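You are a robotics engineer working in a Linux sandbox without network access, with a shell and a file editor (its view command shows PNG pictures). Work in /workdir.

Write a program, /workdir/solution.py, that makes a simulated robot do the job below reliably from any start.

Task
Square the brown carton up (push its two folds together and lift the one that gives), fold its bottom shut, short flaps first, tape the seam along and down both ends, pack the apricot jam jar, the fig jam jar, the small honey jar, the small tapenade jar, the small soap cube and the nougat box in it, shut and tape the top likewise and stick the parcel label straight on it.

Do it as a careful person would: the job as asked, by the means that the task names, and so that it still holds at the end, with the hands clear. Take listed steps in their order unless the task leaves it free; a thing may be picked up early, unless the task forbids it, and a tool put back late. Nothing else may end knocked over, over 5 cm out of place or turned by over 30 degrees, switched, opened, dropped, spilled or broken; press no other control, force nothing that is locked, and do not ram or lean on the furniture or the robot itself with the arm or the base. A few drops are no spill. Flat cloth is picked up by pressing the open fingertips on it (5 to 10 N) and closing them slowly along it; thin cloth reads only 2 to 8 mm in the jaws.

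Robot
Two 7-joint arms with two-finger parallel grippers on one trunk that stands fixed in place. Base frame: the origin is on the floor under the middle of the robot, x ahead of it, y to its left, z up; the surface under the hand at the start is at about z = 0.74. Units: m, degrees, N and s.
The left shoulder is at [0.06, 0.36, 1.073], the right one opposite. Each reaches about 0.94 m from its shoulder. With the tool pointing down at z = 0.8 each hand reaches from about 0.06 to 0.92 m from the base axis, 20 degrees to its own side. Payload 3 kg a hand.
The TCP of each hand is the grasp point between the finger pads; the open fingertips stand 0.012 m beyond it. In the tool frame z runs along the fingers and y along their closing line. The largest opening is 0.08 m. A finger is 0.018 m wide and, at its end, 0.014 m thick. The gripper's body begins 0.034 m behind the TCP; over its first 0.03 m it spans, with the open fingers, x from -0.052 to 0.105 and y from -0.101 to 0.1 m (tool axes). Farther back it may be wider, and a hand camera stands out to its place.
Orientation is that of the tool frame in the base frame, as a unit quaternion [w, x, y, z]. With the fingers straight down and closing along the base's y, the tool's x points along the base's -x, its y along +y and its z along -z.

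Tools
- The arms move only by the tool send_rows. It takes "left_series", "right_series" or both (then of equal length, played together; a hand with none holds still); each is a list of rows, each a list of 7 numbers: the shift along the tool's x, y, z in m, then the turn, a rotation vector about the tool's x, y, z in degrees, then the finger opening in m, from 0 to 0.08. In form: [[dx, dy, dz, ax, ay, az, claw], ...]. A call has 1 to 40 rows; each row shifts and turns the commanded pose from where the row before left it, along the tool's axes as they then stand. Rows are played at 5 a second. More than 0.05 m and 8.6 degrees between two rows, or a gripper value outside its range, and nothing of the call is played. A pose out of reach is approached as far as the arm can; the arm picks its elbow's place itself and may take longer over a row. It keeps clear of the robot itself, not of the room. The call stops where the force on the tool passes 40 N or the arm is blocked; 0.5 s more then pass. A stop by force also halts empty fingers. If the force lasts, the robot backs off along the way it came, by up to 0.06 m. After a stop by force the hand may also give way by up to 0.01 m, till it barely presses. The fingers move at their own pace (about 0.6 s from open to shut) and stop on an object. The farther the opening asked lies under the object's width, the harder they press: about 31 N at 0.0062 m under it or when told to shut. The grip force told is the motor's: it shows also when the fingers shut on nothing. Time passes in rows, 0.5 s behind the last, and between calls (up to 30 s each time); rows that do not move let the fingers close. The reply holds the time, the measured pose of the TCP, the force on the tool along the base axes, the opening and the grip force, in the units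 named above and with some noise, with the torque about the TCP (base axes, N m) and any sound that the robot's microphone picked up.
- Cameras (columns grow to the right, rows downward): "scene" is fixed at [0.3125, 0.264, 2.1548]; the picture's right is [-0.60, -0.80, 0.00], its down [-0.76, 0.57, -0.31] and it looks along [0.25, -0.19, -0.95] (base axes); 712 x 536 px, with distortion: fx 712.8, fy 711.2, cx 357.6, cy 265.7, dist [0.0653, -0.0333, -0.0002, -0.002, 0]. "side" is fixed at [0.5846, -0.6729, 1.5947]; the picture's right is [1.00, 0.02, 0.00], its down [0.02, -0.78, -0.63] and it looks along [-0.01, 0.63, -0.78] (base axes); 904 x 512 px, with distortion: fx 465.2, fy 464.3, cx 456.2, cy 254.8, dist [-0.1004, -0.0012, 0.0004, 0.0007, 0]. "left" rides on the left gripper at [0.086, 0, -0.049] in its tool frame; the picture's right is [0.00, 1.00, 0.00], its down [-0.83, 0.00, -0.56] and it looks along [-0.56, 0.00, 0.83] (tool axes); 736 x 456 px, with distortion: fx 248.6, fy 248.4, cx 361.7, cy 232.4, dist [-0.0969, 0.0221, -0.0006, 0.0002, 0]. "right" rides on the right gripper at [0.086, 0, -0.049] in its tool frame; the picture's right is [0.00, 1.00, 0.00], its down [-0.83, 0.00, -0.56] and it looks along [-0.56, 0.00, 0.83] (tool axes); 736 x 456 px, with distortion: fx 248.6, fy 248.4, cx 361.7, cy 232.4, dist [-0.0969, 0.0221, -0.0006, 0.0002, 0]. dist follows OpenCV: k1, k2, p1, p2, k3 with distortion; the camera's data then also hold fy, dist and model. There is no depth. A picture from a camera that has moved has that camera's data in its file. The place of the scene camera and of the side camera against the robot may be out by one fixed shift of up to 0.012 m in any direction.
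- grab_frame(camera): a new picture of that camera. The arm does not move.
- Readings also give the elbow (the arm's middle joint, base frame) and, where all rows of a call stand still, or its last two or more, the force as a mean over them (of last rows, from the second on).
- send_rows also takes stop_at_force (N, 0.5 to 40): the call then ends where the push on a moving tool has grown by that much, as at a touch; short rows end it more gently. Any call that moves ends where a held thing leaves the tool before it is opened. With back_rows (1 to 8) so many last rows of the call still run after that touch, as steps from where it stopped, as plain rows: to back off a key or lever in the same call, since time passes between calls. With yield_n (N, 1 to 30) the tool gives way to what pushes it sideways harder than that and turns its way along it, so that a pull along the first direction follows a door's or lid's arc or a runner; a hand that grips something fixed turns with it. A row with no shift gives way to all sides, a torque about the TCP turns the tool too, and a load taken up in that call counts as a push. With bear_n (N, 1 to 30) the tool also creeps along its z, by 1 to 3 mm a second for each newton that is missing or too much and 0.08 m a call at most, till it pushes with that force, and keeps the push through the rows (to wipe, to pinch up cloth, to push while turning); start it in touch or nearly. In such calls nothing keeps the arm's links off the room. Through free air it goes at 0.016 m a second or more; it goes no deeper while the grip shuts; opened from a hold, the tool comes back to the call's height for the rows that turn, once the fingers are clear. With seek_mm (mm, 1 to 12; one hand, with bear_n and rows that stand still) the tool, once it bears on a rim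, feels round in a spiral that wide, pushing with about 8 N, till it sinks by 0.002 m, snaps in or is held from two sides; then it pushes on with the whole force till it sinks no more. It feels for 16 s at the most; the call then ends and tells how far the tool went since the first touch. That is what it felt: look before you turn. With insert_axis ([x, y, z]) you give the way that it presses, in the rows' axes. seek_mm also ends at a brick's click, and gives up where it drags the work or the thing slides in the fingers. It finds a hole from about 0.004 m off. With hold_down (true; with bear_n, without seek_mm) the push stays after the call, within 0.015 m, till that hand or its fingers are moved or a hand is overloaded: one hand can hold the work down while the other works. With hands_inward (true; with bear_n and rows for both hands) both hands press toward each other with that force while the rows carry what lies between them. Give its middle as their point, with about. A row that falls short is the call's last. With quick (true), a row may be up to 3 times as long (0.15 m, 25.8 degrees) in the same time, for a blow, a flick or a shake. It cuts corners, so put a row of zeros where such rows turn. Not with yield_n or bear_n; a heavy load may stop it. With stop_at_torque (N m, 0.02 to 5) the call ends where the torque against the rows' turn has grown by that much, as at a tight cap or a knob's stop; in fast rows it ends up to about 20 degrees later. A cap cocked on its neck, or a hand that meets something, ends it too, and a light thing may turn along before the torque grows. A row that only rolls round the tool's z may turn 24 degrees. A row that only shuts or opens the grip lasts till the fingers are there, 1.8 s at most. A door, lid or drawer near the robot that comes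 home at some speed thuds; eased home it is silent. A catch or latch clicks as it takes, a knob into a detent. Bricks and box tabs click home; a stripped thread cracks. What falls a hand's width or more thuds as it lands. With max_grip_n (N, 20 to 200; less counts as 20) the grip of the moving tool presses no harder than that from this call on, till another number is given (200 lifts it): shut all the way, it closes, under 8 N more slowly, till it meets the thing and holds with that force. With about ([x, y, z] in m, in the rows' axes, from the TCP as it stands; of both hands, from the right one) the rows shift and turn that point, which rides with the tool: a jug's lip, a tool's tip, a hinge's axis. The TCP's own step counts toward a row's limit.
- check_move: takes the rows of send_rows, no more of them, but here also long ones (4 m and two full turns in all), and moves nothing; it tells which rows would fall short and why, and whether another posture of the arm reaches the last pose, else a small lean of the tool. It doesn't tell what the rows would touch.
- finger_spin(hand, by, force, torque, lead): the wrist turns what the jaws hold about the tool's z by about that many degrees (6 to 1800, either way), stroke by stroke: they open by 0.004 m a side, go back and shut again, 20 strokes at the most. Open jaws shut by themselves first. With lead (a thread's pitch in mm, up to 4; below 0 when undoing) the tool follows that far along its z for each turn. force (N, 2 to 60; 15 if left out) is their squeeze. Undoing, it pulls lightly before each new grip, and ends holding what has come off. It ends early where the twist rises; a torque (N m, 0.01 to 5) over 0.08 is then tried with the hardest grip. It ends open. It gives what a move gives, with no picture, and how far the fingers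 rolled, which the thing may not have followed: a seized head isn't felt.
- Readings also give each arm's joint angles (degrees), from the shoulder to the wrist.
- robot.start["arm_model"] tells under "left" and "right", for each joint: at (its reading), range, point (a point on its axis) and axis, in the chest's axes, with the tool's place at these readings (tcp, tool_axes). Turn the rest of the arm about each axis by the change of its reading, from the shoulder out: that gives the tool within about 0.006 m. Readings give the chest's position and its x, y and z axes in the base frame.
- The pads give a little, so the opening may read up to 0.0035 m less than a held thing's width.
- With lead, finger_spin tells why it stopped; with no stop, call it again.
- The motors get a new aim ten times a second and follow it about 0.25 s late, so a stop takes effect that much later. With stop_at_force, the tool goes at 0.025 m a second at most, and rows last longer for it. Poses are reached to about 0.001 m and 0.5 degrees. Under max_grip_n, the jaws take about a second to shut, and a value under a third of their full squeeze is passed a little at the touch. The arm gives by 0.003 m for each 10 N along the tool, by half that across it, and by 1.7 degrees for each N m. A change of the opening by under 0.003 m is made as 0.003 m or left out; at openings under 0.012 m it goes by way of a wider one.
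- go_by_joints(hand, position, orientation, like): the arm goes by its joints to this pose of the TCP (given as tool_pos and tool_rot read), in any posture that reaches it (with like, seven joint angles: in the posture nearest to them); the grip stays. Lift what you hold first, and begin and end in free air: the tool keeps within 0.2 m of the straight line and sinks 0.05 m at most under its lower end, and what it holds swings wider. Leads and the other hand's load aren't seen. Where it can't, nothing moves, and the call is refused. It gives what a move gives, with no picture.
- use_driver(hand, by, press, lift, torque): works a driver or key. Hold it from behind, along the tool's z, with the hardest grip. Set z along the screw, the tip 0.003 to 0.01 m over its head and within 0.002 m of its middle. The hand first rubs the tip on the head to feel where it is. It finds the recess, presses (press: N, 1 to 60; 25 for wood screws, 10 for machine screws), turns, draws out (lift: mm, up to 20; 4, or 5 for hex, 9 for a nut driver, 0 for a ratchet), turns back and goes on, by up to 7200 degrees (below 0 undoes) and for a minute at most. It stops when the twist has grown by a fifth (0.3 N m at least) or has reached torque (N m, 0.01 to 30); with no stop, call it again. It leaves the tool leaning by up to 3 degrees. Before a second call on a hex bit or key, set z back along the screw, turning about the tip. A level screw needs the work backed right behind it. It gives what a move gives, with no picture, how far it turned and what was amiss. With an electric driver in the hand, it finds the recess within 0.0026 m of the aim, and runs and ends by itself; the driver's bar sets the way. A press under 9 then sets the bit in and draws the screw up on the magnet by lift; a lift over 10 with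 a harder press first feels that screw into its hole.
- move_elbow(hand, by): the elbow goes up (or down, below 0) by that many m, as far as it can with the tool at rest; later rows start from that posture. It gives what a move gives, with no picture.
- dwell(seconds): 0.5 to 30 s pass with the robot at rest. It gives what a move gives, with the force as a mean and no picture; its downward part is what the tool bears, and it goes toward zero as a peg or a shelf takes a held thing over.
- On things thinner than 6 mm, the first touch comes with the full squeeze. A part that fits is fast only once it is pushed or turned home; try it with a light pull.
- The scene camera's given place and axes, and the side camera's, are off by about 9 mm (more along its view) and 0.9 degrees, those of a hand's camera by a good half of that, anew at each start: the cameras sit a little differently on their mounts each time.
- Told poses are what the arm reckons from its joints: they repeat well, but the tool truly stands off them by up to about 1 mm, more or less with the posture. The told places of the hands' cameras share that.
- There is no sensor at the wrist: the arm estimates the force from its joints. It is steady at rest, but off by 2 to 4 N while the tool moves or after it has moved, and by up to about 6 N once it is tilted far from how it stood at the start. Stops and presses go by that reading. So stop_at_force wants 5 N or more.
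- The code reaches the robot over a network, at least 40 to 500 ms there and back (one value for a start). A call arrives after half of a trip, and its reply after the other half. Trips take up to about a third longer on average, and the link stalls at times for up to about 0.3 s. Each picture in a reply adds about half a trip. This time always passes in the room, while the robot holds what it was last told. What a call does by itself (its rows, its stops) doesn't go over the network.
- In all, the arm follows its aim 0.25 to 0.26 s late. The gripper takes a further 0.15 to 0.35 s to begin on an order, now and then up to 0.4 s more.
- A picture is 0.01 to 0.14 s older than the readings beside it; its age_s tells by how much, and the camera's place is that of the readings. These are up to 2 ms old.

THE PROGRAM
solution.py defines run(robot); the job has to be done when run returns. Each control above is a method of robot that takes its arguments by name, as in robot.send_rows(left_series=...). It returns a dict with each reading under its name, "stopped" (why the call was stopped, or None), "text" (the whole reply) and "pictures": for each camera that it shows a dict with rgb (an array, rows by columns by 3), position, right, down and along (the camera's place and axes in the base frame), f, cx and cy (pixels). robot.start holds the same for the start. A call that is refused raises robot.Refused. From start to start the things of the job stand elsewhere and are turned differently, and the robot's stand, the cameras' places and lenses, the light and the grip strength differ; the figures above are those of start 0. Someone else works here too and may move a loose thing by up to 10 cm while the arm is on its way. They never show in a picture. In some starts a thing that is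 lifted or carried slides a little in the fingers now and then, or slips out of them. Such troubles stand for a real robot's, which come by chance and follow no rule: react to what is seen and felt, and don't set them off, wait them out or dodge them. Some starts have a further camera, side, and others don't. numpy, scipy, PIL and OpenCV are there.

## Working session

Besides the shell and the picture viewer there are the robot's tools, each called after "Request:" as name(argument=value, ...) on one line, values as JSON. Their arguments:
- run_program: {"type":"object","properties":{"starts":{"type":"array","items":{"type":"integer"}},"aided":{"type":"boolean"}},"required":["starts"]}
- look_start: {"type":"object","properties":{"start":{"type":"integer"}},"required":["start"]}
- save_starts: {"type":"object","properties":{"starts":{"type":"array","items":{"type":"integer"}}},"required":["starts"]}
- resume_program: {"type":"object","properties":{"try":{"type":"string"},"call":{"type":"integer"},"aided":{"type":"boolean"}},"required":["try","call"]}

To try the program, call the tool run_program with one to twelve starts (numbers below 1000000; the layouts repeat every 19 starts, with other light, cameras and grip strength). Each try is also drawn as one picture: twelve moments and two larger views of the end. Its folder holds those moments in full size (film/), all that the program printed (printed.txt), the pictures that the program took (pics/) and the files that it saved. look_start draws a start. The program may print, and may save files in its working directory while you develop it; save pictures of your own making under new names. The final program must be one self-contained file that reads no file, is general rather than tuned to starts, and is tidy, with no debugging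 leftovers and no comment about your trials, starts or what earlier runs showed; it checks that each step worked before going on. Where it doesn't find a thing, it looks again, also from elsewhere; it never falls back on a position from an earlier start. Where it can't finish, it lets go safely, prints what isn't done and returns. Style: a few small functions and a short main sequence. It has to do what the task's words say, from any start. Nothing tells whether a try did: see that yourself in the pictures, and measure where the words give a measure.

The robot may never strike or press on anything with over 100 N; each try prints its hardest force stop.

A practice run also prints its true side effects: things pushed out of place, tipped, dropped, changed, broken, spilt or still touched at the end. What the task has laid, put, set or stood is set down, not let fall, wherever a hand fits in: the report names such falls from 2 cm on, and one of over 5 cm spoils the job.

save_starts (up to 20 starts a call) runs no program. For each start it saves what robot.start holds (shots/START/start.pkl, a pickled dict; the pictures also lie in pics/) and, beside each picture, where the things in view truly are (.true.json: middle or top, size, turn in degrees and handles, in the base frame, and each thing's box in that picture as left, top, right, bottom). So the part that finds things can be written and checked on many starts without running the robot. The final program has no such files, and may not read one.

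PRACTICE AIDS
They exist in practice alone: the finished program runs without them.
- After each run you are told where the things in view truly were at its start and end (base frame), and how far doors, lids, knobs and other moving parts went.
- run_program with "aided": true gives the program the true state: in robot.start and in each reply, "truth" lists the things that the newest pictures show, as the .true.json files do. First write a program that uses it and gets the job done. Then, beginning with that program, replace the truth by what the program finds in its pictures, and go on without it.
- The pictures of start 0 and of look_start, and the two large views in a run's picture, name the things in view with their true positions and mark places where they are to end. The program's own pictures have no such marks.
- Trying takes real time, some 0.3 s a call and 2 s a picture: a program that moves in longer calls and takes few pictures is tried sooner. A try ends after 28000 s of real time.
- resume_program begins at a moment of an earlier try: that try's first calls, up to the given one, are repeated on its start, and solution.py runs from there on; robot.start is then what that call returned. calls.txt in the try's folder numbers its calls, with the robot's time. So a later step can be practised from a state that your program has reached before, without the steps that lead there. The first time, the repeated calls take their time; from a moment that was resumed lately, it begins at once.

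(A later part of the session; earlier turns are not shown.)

```bash
cd /workdir; ls; cat e.py; cat B; cat L; wc -l src/*.py
```

```text
B
L
__pycache__
base.py
chk.py
crop.py
e.py
err.pkl
fake.py
gt.py
kin.py
lay.py
layouts.pkl
leaf.pkl
lib.py
mont.py
off.py
old
ortho.py
pics
runs
shots
solution.py
sq.py
src
src_056
src_059
start0
t.py
t1.py
t2.py
t_box.py
t_box2.py
t_cal.py
t_cal2.py
t_cal3.py
t_col.py
t_conf.py
t_flat.py
t_gun.py
t_gun2.py
t_gun3.py
t_gun4.py
t_gun5.py
t_gun6.py
t_leaf.py
t_o.py
t_room.py
t_tape.py
t_th.py
tabs.py
v
vd.py
STATE=None
CALL0=0
LABS=[[0.62, -0.454, -9.0], [0.74, -0.507, 3.0], [0.714, -0.402, 3.0], [0.689, -0.509, -2.0], [0.67, -0.513, 1.0], [0.733, -0.415, 2.0], [0.653, -0.568, 17.0], [0.714, -0.51, 0.0], [0.689, -0.404, -7.0], [0.612, -0.463, 7.0], [0.637, -0.414, 8.0], [0.674, -0.517, 12.0], [0.636, -0.512, 7.0], [0.64, -0.364, 14.0], [0.715, -0.356, -17.0], [0.6, -0.363, 4.0], [0.598, -0.456, -10.0], [0.664, -0.419, 15.0], [0.659, -0.562, 6.0]]
def experiment(job, steps):
    arms=job.arms
    def look():
        arms.home(); job.gun=find_gun(arms)[0]; job.box=Box(0.61,job.gun[1]+0.27,0,SHUT,ON_FLAPS); job.lab=find_label(arms)
        job.k=[4,8,11,0,9,13].index(int(np.argmin([np.linalg.norm(vec(*l[:2])-job.lab[:2]) for l in LABS])))
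    def drop(k):
        print('== drop',k); home=job.gun; job.take_gun(); job.gun=home
        with arms.trying('right'):
            p=gun_rising(job.box,job.gun); arms.move({'right':p[:k]+[(*p[k],0.06)]},0.02,5); arms.let_go('right')
        job.restore_gun()
    def labels():
        global FEEDER
        FEEDER+=0.08; k=job.k; g=globals(); g['snap']=lambda *a:None
        for j in [k,k+6,k+12]+[18]*(k==0):
            line=(-0.08,0.045,-0.02)[(j//6+k)%3]; print('== label',j,LABS[j],line); arms.home()
            try: lay_label(arms,Box(0.575,line,(j%5-2)*1.5,SHUT,ON_BOTTOM),take_label(arms,vec(*LABS[j]))); arms.park({h:vec(0.53,line,1.04)+0.2*s for h,s in SIDES.items()})
            except Failed as e:
                print('LABEL FAILED',e); arms.let_go(); arms.posture('right',USUAL,vec(0.5,-0.3,1.1),down()); arms.posture('left',USUAL,vec(0.5,0.3,1.1),down())
        arms.home()
    def guns():
        try:
            job.take_gun(); p=gun_rising(job.box,job.gun); arms.move({'right':p},0.02,5); note(arms.reading['right_joint angles']); roll(arms,job.box,[(0.133,-TAB,-10,-0.125)],0.02); roll(arms,job.box,[(-0.14,-TAB+0.01,30,-0.13)],0.02)
            arms.move({'right':p[::-1]},0.02,5); lay_gun(arms,job.gun,0.03); job.restore_gun()
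            for k in ((3,5),(4,2))[job.k%2]: drop(k)
        except Failed as e: print('GUN FAILED',e); snap('abort','right')
    return [('look',look),('labels',labels),('guns',guns)]
#!/bin/bash
# B: development build; B clean: final build
if [ "$1" = clean ]; then cat src/[a-d]*.py | grep -v '#D$' > solution.py; python chk.py solution.py u; else cat src/*.py e.py > solution.py; python chk.py; fi
#!/bin/bash
# L run-dir [pattern] [width]: the log without the single moves, or with those that match
R=runs/$1; echo $R $(date +%T); cat $(find $R -name log.txt) | grep -aE "^[^#]|STOP${2:+|$2}" | sed -e 's/ STATE.*//;s/[BFLR][BT]:-\?0 //g' -e 's/ 0\./ ./g;s/-0\./-./g;s/\[0\./[./g;s/  */ /g;s/, /,/g' | cut -c1-${3:-200}
  191 src/a_core.py
  253 src/b_eye.py
  450 src/c_box.py
  253 src/d_job.py
   81 src/y_dev.py
 1228 total
```

```bash
cd /workdir; cat src/a_core.py src/b_eye.py
```

```text
"""Erect a carton, tape its bottom, pack six goods, tape its top and label it."""
from collections import namedtuple
from contextlib import contextmanager, suppress
from functools import partial
from itertools import combinations, product

import cv2
import numpy as np
from scipy.optimize import least_squares
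from scipy.spatial.transform import Rotation

X, Y, Z = np.eye(3)
HANDS = ('left', 'right')
SIDES = {'left': Y, 'right': -Y}
TABLE = 0.74
USUAL = (15, -15, 0, 135, 0, 60, 15)       # joint angles of an arm with its fingers down


class Failed(Exception):
    """A move or a step did not work."""


# ---------------------------------------------------------------- geometry

def vec(*values):
    return np.array(values, float)


def unit(v):
    return np.asarray(v, float) / np.linalg.norm(v)


def sin(degrees):
    return np.sin(np.radians(degrees))


def cos(degrees):
    return np.cos(np.radians(degrees))


def arc(first, last, step=15.0):
    return np.linspace(first, last, int(np.ceil(np.abs(last - first).max() / step)) + 1)


def turn(axis, degrees):
    return Rotation.from_rotvec(unit(axis) * np.radians(degrees)).as_matrix()


def frame(z, x):
    return np.column_stack([x, np.cross(z, x), z])


def down(yaw=0.0):
    """Fingers straight down; at yaw 0 the camera is on the robot's side."""
    return turn(Z, yaw) @ frame(-Z, -X)


def lean(side, degrees, camera=1):
    """Hand leaning toward `side`, its camera on the upper (1) or lower (-1) side."""
    return frame(-side * sin(degrees) - Z * cos(degrees),
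                 camera * (Z * sin(degrees) - side * cos(degrees)))


def touch(point, normal, rot, claw, gap=0.0):
    """Hand pose whose fingertips stand `gap` off the plane through `point`."""
    reach = abs(rot[:, 0] @ normal) * 0.009 + abs(rot[:, 1] @ normal) * (claw / 2 + 0.014)
    return point + (gap + reach) * normal - 0.012 * rot[:, 2], rot, claw


# ---------------------------------------------------------------- motion

class Arms:
    """Moves both hands through waypoints (position, rotation, opening); None keeps a value."""

    def __init__(self, robot):
        self.robot, self.reading = robot, robot.start
        self.aim = {h: self.pose(h) for h in HANDS}
        self.claw = {h: min(0.08, max(0.0, self.width(h))) for h in HANDS}
        self.errors, self.views = {h: np.zeros(6) for h in HANDS}, {}

    def call(self, control, **arguments):
        try:
            self.reading, self.views = getattr(self.robot, control)(**arguments), {}
        except self.robot.Refused as refusal:
            self.aim = {h: self.pose(h) for h in HANDS}
            raise Failed(refusal) from None
        return self.reading

    def pose(self, hand):
        w, x, y, z = self.reading[hand + '_tool_rot']
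        return vec(*self.reading[hand + '_tool_pos']), Rotation.from_quat([x, y, z, w]).as_matrix()

    def width(self, hand):
        return self.reading[hand + '_width']

    def rows(self, paths, step, twist):
        rows = {h: [] for h in paths}
        for k in range(max(map(len, paths.values()))):
            legs, count = {}, 1
            for hand, path in paths.items():
                old = (*self.aim[hand], self.claw[hand])
                asked = (*(path[k] if k < len(path) else ()), None, None, None)
                pos, rot, claw = (o if a is None else a for o, a in zip(old, asked))
                spin = Rotation.from_matrix(old[1].T @ rot).as_rotvec()
                legs[hand] = old[1], pos - old[0], spin, claw
                size = max(np.linalg.norm(pos - old[0]) / step, np.degrees(np.linalg.norm(spin)) / twist)
                count = max(count, int(np.ceil(size - 1e-6)))
                self.aim[hand], self.claw[hand] = (pos, rot), claw
            for hand, (rot, shift, spin, claw) in legs.items():
                for i in range(count):
                    axes = rot @ Rotation.from_rotvec(spin * i / count).as_matrix()
                    rows[hand].append(np.r_[axes.T @ shift / count, np.degrees(spin) / count, claw].tolist())
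        return rows

    def move(self, paths, step=0.04, twist=8.0, **options):
        """Plays the paths; returns True where a stop that was asked for ended them."""
        paths = {h: p if isinstance(p, list) else [p] for h, p in paths.items()}
        rows = self.rows(paths, step, twist)
        for first in range(0, len(rows[next(iter(rows))]), 40):
            series = {h + '_series': r[first:first + 40] for h, r in rows.items()}
            stopped = self.call('send_rows', **series, **options)['stopped']
            if stopped or 'out of reach' in self.reading['text']:
                self.aim.update({h: self.pose(h) for h in paths})
                if stopped and 'stop_at_force' in options and 'left the tool' not in stopped:
                    return True
                raise Failed(stopped or 'a pose was out of reach')
        return False

    def follow(self, steps, step=0.04, twist=8.0):
        self.move({h: [poses[h] for poses in steps] for h in HANDS}, step, twist)

    def go(self, hand, pos=None, rot=None, claw=None, **options):
        return self.move({hand: (pos, rot, claw)}, **options)

    def shift(self, hand, by, **options):
        return self.go(hand, self.aim[hand][0] + by, **options)

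    def grip(self, hand, claw, **options):
        self.move({hand: [(None, None, claw), (), (), ()]}, **options)
        return self.width(hand)

    def park(self, spots):
        """Brings the hands up to the spots, fingers down and open, and the arms into their usual posture."""
        paths = {}
        for hand, spot in spots.items():
            pos, rot = self.aim[hand]
            paths[hand] = [(vec(*pos[:2], max(pos[2], min(pos[2] + 0.06, spot[2]))),)]
            if rot[0, 0] > 0.5:
                paths[hand].append((spot, lean(SIDES[hand], 0, -1)))
            paths[hand].append((spot, down(), 0.08))
        self.move(paths)
        for hand in spots:
            self.posture(hand, USUAL)

    def posture(self, hand, joints, pos=None, rot=None):
        """Brings the arm into the posture nearest to these joint angles, with the hand where it is or at a new pose."""
        if pos is not None:
            self.aim[hand] = pos, rot
        elif np.abs(vec(*self.reading[hand + '_joint angles']) - joints).max() < 50:
            return
        pos, rot = self.aim[hand]
        self.call('go_by_joints', hand=hand, position=pos.tolist(), like=list(joints),
                  orientation=np.roll(Rotation.from_matrix(rot).as_quat(), 1).tolist())

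    def home(self, *hands):
        self.park({h: vec(0.45, 0, 1.08) + 0.28 * SIDES[h] for h in hands or HANDS})

    def let_go(self, *hands):
        """Sets down what the hands hold, opens them and lifts them clear."""
        for hand in hands or HANDS:
            self.aim[hand] = self.pose(hand)
            if self.reading[hand + '_grasp_force'] > 5 and self.width(hand) > 0.001:
                with suppress(Failed):
                    self.go(hand, vec(*self.aim[hand][0][:2], TABLE + 0.02), stop_at_force=8)
            with suppress(Failed):
                self.grip(hand, min(0.08, self.width(hand) + 0.02))
                self.shift(hand, 0.09 * Z - 0.04 * self.aim[hand][1][:, 2], step=0.02)

    @contextmanager
    def trying(self, *hands):
        """Lets go where a move fails; the look that follows tells how things stand."""
        try:
            yield
        except Failed as trouble:
            print('Trouble:', trouble)
            self.let_go(*hands)

    def view(self, hand):
        if hand not in self.views:
            self.views[hand] = View(self.robot.grab_frame(camera=hand)['pictures'][hand], self.errors[hand])
        return self.views[hand]


# ---------------------------------------------------------------- cameras

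# logarithms of red over green, green over blue, and green
COLOURS = {'white': (0.05, 0.04, 5.2), 'black': (0.1, 0.03, 3.6), 'steel': (0.08, 0.05, 4.9), 'slate': (-0.02, -0.06, 4.0),
           'green': (-0.5, 0.38, 4.5), 'olive': (0.03, 0.58, 4.65), 'purple': (0.44, -0.4, 3.9),
           'orange': (0.58, 1.0, 4.45), 'yellow': (0.25, 1.0, 4.85)}


class View:
    """A picture with its camera, whose place on its mount is put right by `error` (shift, turn)."""

    def __init__(self, picture, error=np.zeros(6)):
        told = Rotation.from_matrix(np.column_stack([picture[k] for k in ('right', 'down', 'along')]))
        self.place = picture['position'] + told.apply(error[:3])
        self.axes = (told * Rotation.from_rotvec(error[3:])).as_matrix()
        self.focus = vec(picture['f'], picture.get('fy', picture['f']))
        self.centre, self.dist = vec(picture['cx'], picture['cy']), vec(*picture.get('dist', [0] * 5))
        self.picture, self.rgb, self.maps = picture, np.asarray(picture['rgb'], np.uint8), {}

    def pixels(self, points):
        local = (points - self.place) @ self.axes
        depth = np.maximum(local[..., 2], 1e-3)
        x, y = local[..., 0] / depth, local[..., 1] / depth
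        k1, k2, p1, p2, k3 = self.dist
        r2 = np.minimum(x * x + y * y, 5)
        scale = 1 + r2 * (k1 + r2 * (k2 + r2 * k3)) + 2 * (p1 * y + p2 * x)
        return (np.stack([x * scale + p2 * r2, y * scale + p1 * r2], -1) * self.focus + self.centre).astype(np.float32)

    def on_table(self, pixels):
        plain = (np.reshape(pixels, (-1, 1, 2)).astype(float) - self.centre) / self.focus
        plain = cv2.undistortPointsIter(plain, np.eye(3), self.dist, None, None, (3, 20, 1e-9))[:, 0]
        rays = np.c_[plain, np.ones(len(plain))] @ self.axes.T
        return self.place + rays * (TABLE - self.place[2]) / rays[:, 2:]

    def feature(self, kind):
        """Per pixel: its likeness to a colour, or for 'edge' the clearness of an edge as a vector at twice its angle."""
        red, green, blue = cv2.split(np.log(cv2.GaussianBlur(self.rgb.astype(np.float32), (0, 0), 0.7) + 12))
        if kind in COLOURS:
            tones = np.dstack([red - green, np.minimum(green - blue, 1), green])
            return np.exp(-(((tones - COLOURS[kind]) / (0.2, 0.3, 0.9)) ** 2).sum(2)).astype(np.float32)
        gy, gx = np.gradient(np.dstack([0.3 * red + 0.5 * green + 0.2 * blue, 2 * (red - green), green - blue]), axis=(0, 1))
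        strength = (gx * gx + gy * gy).sum(2, keepdims=True)
        return np.dstack([(gx * gx - gy * gy).sum(2), (2 * gx * gy).sum(2)]) / (strength + 0.001)

    def read(self, kind, pixels, blur=1):
        if (kind, blur) not in self.maps:
            self.maps[kind, blur] = cv2.GaussianBlur(self.feature(kind), (0, 0), blur)
        return cv2.remap(self.maps[kind, blur], pixels, None, cv2.INTER_LINEAR)


def table_features(view):
    """Features of the picture as seen from straight above: their places, pixels and marks."""
    steps = np.arange(-0.32, 0.32, 0.001)
    grid = np.stack(np.broadcast_arrays(0.64 + steps[:, None], 0.28 * np.sign(view.place[1]) + steps, TABLE), -1)
    plan = cv2.remap(np.ascontiguousarray(view.rgb[..., 1]), view.pixels(grid), None, cv2.INTER_LINEAR)
    points, marks = cv2.SIFT_create(3000, contrastThreshold=0.008, enable_precise_upscale=True).detectAndCompute(plan, None)
    places = grid[0, 0] + 0.001 * np.array([(p.pt[1], p.pt[0], 0) for p in points])
    return places, view.pixels(places), marks


def mount_error(pictures):
    """The shift and turn of a hand's camera that make its pictures agree with each other."""
    pairs = []
    for (i, a), (j, b) in combinations(enumerate(table_features(View(p)) for p in pictures), 2):
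        near = (np.abs(a[0][:, None, :2] - b[0][:, :2]).max(2) < 0.05).astype(np.uint8)
        same = [m[0] for m in cv2.BFMatcher().knnMatch(a[2], b[2], 2, near)
                if len(m) == 2 and m[0].distance < 0.7 * m[1].distance]
        if same:
            pairs.append((i, j, a[1][[m.queryIdx for m in same]], b[1][[m.trainIdx for m in same]]))

    def misses(error):
        views, out = [View(p, error) for p in pictures], [0.1 * error]
        for i, j, a, b in pairs:
            a, b, base = views[i].on_table(a), views[j].on_table(b), views[i].place - views[j].place
            way = base - (a - views[i].place) * base[2] / (TABLE - views[i].place[2])
            way /= np.linalg.norm(way, axis=1, keepdims=True)       # a feature above the table misses only this way
            out.append(np.cross(a - b, way)[:, 2])
        return np.concatenate(out)

    error = np.zeros(6)
    for scale in (0.003, 0.001, 0.0006):
        error = least_squares(misses, error, loss='arctan', f_scale=scale).x
    return error


# ---------------------------------------------------------------- fitting shapes to pictures

# short strokes along a thing's edges, points of known colour, panels (corner, side, side) that may hide strokes
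Shape = namedtuple('Shape', 'lines spots panels', defaults=({}, ()))
CLEAR, FAIR = 0.55, 0.35        # how well a shape has to match: one with colours, one without


def placed(points, poses):
    """The points of a shape at each of the poses (x, y, yaw)."""
    x, y, yaw = np.reshape(poses, (-1, 3)).T[..., None]
    u, v, z = np.reshape(points, (-1, 3)).T
    return np.stack(np.broadcast_arrays(x + u * cos(yaw) - v * sin(yaw), y + u * sin(yaw) + v * cos(yaw), z), -1)


def strokes(*lines):
    """Cuts lines, each given by its corners, into short strokes."""
    out = []
    for corners in lines:
        for a, b in zip(corners, corners[1:]):
            points = np.linspace(a, b, int(np.linalg.norm(b - a) / 0.008) + 2)
            out.append(np.stack([points[:-1], points[1:]], 1))
    return np.vstack(out)


def ring(x, y, z, radius, first=0, last=360):
    return np.array([(x + radius * cos(a), y + radius * sin(a), z) for a in arc(first, last)])


def oblong(half_x, half_y, z):
    return np.array([(u * half_x, v * half_y, z) for u, v in ((1, 1), (-1, 1), (-1, -1), (1, -1), (1, 1))])


def of_panels(panels):
    return Shape(strokes(*([o, o + a, o + a + b, o + b, o] for o, a, b in panels)), panels=panels)


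def in_sight(shape, pose, view):
    """The strokes that none of the shape's panels hides."""
    eye = turn(Z, -pose[2]) @ (view.place - vec(*pose[:2], 0))
    middles, seen = shape.lines.mean(1), np.ones(len(shape.lines), bool)
    for origin, a, b in shape.panels:
        local = np.linalg.inv(np.column_stack([a, b, unit(np.cross(a, b))]))
        near, far = local @ (eye - origin), (middles - origin) @ local.T
        hit = near + (far - near) * near[2] / (near[2] - far[:, 2:] + 1e-9)
        seen &= (far[:, 2] * np.sign(near[2]) > -0.004) | (np.abs(hit[:, :2] - 0.5).max(1) > 0.5)
    return shape.lines[seen]


def clarity(view, lines, poses, blur):
    """How well the picture's edges follow each of the strokes at each of the poses, from -1 to 1."""
    ends = view.pixels(placed(lines, poses))
    u, v = np.moveaxis(ends[:, 1::2] - ends[:, ::2], -1, 0)
    edge = view.read('edge', (ends[:, 1::2] + ends[:, ::2]) / 2, blur)
    return (edge[..., 0] * (v * v - u * u) - edge[..., 1] * 2 * u * v) / (u * u + v * v + 1e-6)


def fit(views, shape, guess, spans):
    """The pose within `spans` of the guess at which the shape matches the views best, and how well it does."""
    sights = [(view, in_sight(shape, guess, view)) for view in views]

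    def merit(poses, blur, skip=1):
        out = []
        for part in np.array_split(poses, len(poses) // 1000 + 1):
            edges = np.hstack([clarity(view, lines[::skip], part, blur) for view, lines in sights]).mean(1)
            colours = [np.mean([view.read(colour, view.pixels(placed(points, part)), blur).mean(1) for view in views], 0)
                       for colour, points in shape.spots.items()]
            out.append(np.prod([np.maximum(edges, 0), *colours], 0) ** (1 / (1 + len(colours))))
        return np.concatenate(out)

    pitch = vec(0.007, 0.007, 0.8 / np.abs(shape.lines[..., :2]).max() ** 0.9)
    poses = guess + np.array(list(product(*(p * np.arange(-(s // p), s // p + 1) for s, p in zip(spans, pitch)))))
    poses = poses[np.argsort(-merit(poses, 4, sum(len(lines) for _, lines in sights) // 120 + 1))[:60]]
    steps = np.array(list(product((0, -1, 1), repeat=3))) * pitch * np.sign(spans)
    for blur, size in ((2.5, 0.5), (1.5, 0.3), (1, 0.15), (1, 0.1), (1, 0.05), (1, 0.03)):
        around = poses[:, None] + size * steps
        merits = merit(around.reshape(-1, 3), blur).reshape(len(poses), -1)
        order = np.argsort(-merits.max(1))[:len(poses) // 3 + 1]
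        poses = around[order, merits[order].argmax(1)]
    return poses[0], merits.max()


# ---------------------------------------------------------------- the shapes of the things

FLAP = 0.07
HALF_LONG, HALF_WIDE = 0.1015, 0.0715      # centre to the middle of a wall
ON_FLAPS, ON_BOTTOM = 0.1665, 0.098        # height of the shut upper face
TRAY, FEEDER = TABLE + 0.005, TABLE + 0.0755
PLATE = ((-0.038, 0.022), (-0.037, -0.032), (0.099, -0.045), (0.14, -0.055), (0.145, -0.046), (0.063, 0.0255), (-0.038, 0.022))

Good = namedtuple('Good', 'name colour width height grip slot')
GOODS = [Good('apricot jam jar', 'orange', 0.041, 0.058, 0.017, (1, -1)),
         Good('fig jam jar', 'purple', 0.041, 0.058, 0.017, (1, 1)),
         Good('small honey jar', 'yellow', 0.041, 0.058, 0.017, (-1, -1)),
         Good('small tapenade jar', 'black', 0.041, 0.058, 0.017, (-1, 1)),
         Good('small soap cube', 'olive', 0.046, 0.045, 0.014, (0, -1)),
         Good('nougat box', 'white', 0.05, 0.04, 0.012, (0, 1))]


def flat_shape():
    """The upper layer of the flat carton: a short and a long wall with their flaps."""
    panels = []
    for first, width, hinge, z in ((-0.17, 0.14, 0.0445, 0.0085), (-0.03, 0.2, 0.0475, 0.0105)):
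        panels.append((vec(first, -hinge, TABLE + z), width * X, 2 * hinge * Y))
        panels += [(vec(first + 0.003, s * hinge, TABLE + z), (width - 0.006) * X, s * FLAP * Y) for s in (-1, 1)]
    return of_panels(panels)


def lying_shape(half_y, half_z, ends):
    """The carton lying open toward the robot, with flaps standing out from these ends."""
    corners, panels = oblong(half_y, half_z, 0)[:, [2, 0, 1]] + (TABLE + half_z) * Z, []
    for a, b in zip(corners, corners[1:]):
        slot = 0.005 * unit(b - a)
        panels.append((a - 0.047 * X, b - a, 0.094 * X))
        panels += [(a + slot + 0.047 * end * X, b - a - 2 * slot, FLAP * end * X) for end in ends]
    return of_panels(panels)


def box_shape(height, angles):
    """The standing carton with its upper flaps (near, far, left, right) at these angles: 0 is upright, 90 shut."""
    corners = oblong(HALF_LONG + 0.001, HALF_WIDE + 0.001, TABLE + 0.001)
    panels = [(a, b - a, (height - 0.003) * Z) for a, b in zip(corners, corners[1:])]
    for side, angle in zip((-X, X, Y, -Y), angles):
        reach, half, sunk = (HALF_LONG, 0.067, 0.0045) if side[0] else (HALF_WIDE, 0.097, 0.0015)
        edge = half * np.cross(Z, side)
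        panels.append((reach * side + (TABLE + height - sunk) * Z - edge, 2 * edge, FLAP * (Z * cos(angle) - side * sin(angle))))
    return of_panels(panels)


def gun_shape(face):
    """The tape gun lying with its roll up (1) or its steel plate up (-1)."""
    top, mirror = TABLE + 0.058, vec(1, face, 1)
    handle = [np.linspace((-0.15, y, TABLE + 0.038), (-0.045, y, TABLE + 0.038), 12) for y in (-0.027, -0.016, -0.005)]
    if face > 0:
        lines = [ring(0.035, 0.009, top - 0.003, r) for r in (0.0365, 0.054)]
        spots = {'green': np.vstack([handle[1], ring(0.035, 0.009, top, 0.028)]), 'orange': ring(0.035, 0.009, top, 0.046)}
    else:
        lines = [np.c_[PLATE, [top] * 7], ring(0.035, 0.009, top - 0.005, 0.054, 20, 160)]
        spots = {'green': handle[1], 'orange': ring(0.035, 0.009, top - 0.005, 0.046, 40, 140),
                 'steel': ring(0.02, -0.007, top, 0.018)}
    return Shape(strokes(*lines, *handle[::2]) * mirror, {colour: points * mirror for colour, points in spots.items()})


def standing_gun_shape(side):
    """The tape gun standing on an edge, with its plate to the left (1) or to the right (-1) of its nose."""
    rot, lift = turn(Y, -7 if side > 0 else -22) @ turn(X, 90 * side), (TABLE + 0.048) * Z
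    handle = [np.linspace((-0.154, 0.009 * side - 0.016, z), (-0.045, 0.009 * side - 0.016, z), 12) for z in (-0.016, 0, 0.016)]
    rims = [ring(0.035, 0.009, z, 0.054, 100 * side - 40, 100 * side + 40) for z in (-0.024, 0.024)]
    plate = np.c_[PLATE[4:] if side > 0 else PLATE[1:4], [-0.0275] * 3]
    tape, nose = vec((0.103, -0.003, 0.024), (0.133, -0.058, 0.024)), vec((0.154, -0.053, -0.024), (0.154, -0.053, 0.024))
    lines = strokes(plate, tape, nose, *rims, np.vstack([handle[0][::-1], handle[2]]))
    return Shape(lines @ rot.T + lift, {'green': handle[1] @ rot.T + lift})


def good_shape(good, floor):
    top, half = floor + good.height, good.width / 2
    if good.slot[0]:
        return Shape(strokes(ring(0, 0, top, half), ring(0, 0, top, 0.016)),
                     {good.colour: ring(0, 0, top, 0.0185), 'white': ring(0, 0, top, 0.012)})
    return Shape(strokes(oblong(half, half, top)), {good.colour: strokes(oblong(half - 0.006, half - 0.006, top))[:, 0]})


def label_shape(z, ground=None):
    spots = {'white': strokes(oblong(0.053, 0.034, z))[:, 0]}
    if ground:
        spots[ground] = np.array([(x, y, z) for x in (-0.02, 0, 0.02, 0.04) for y in (-0.048, 0.048)])
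    return Shape(strokes(oblong(0.057, 0.038, z)), spots)
```

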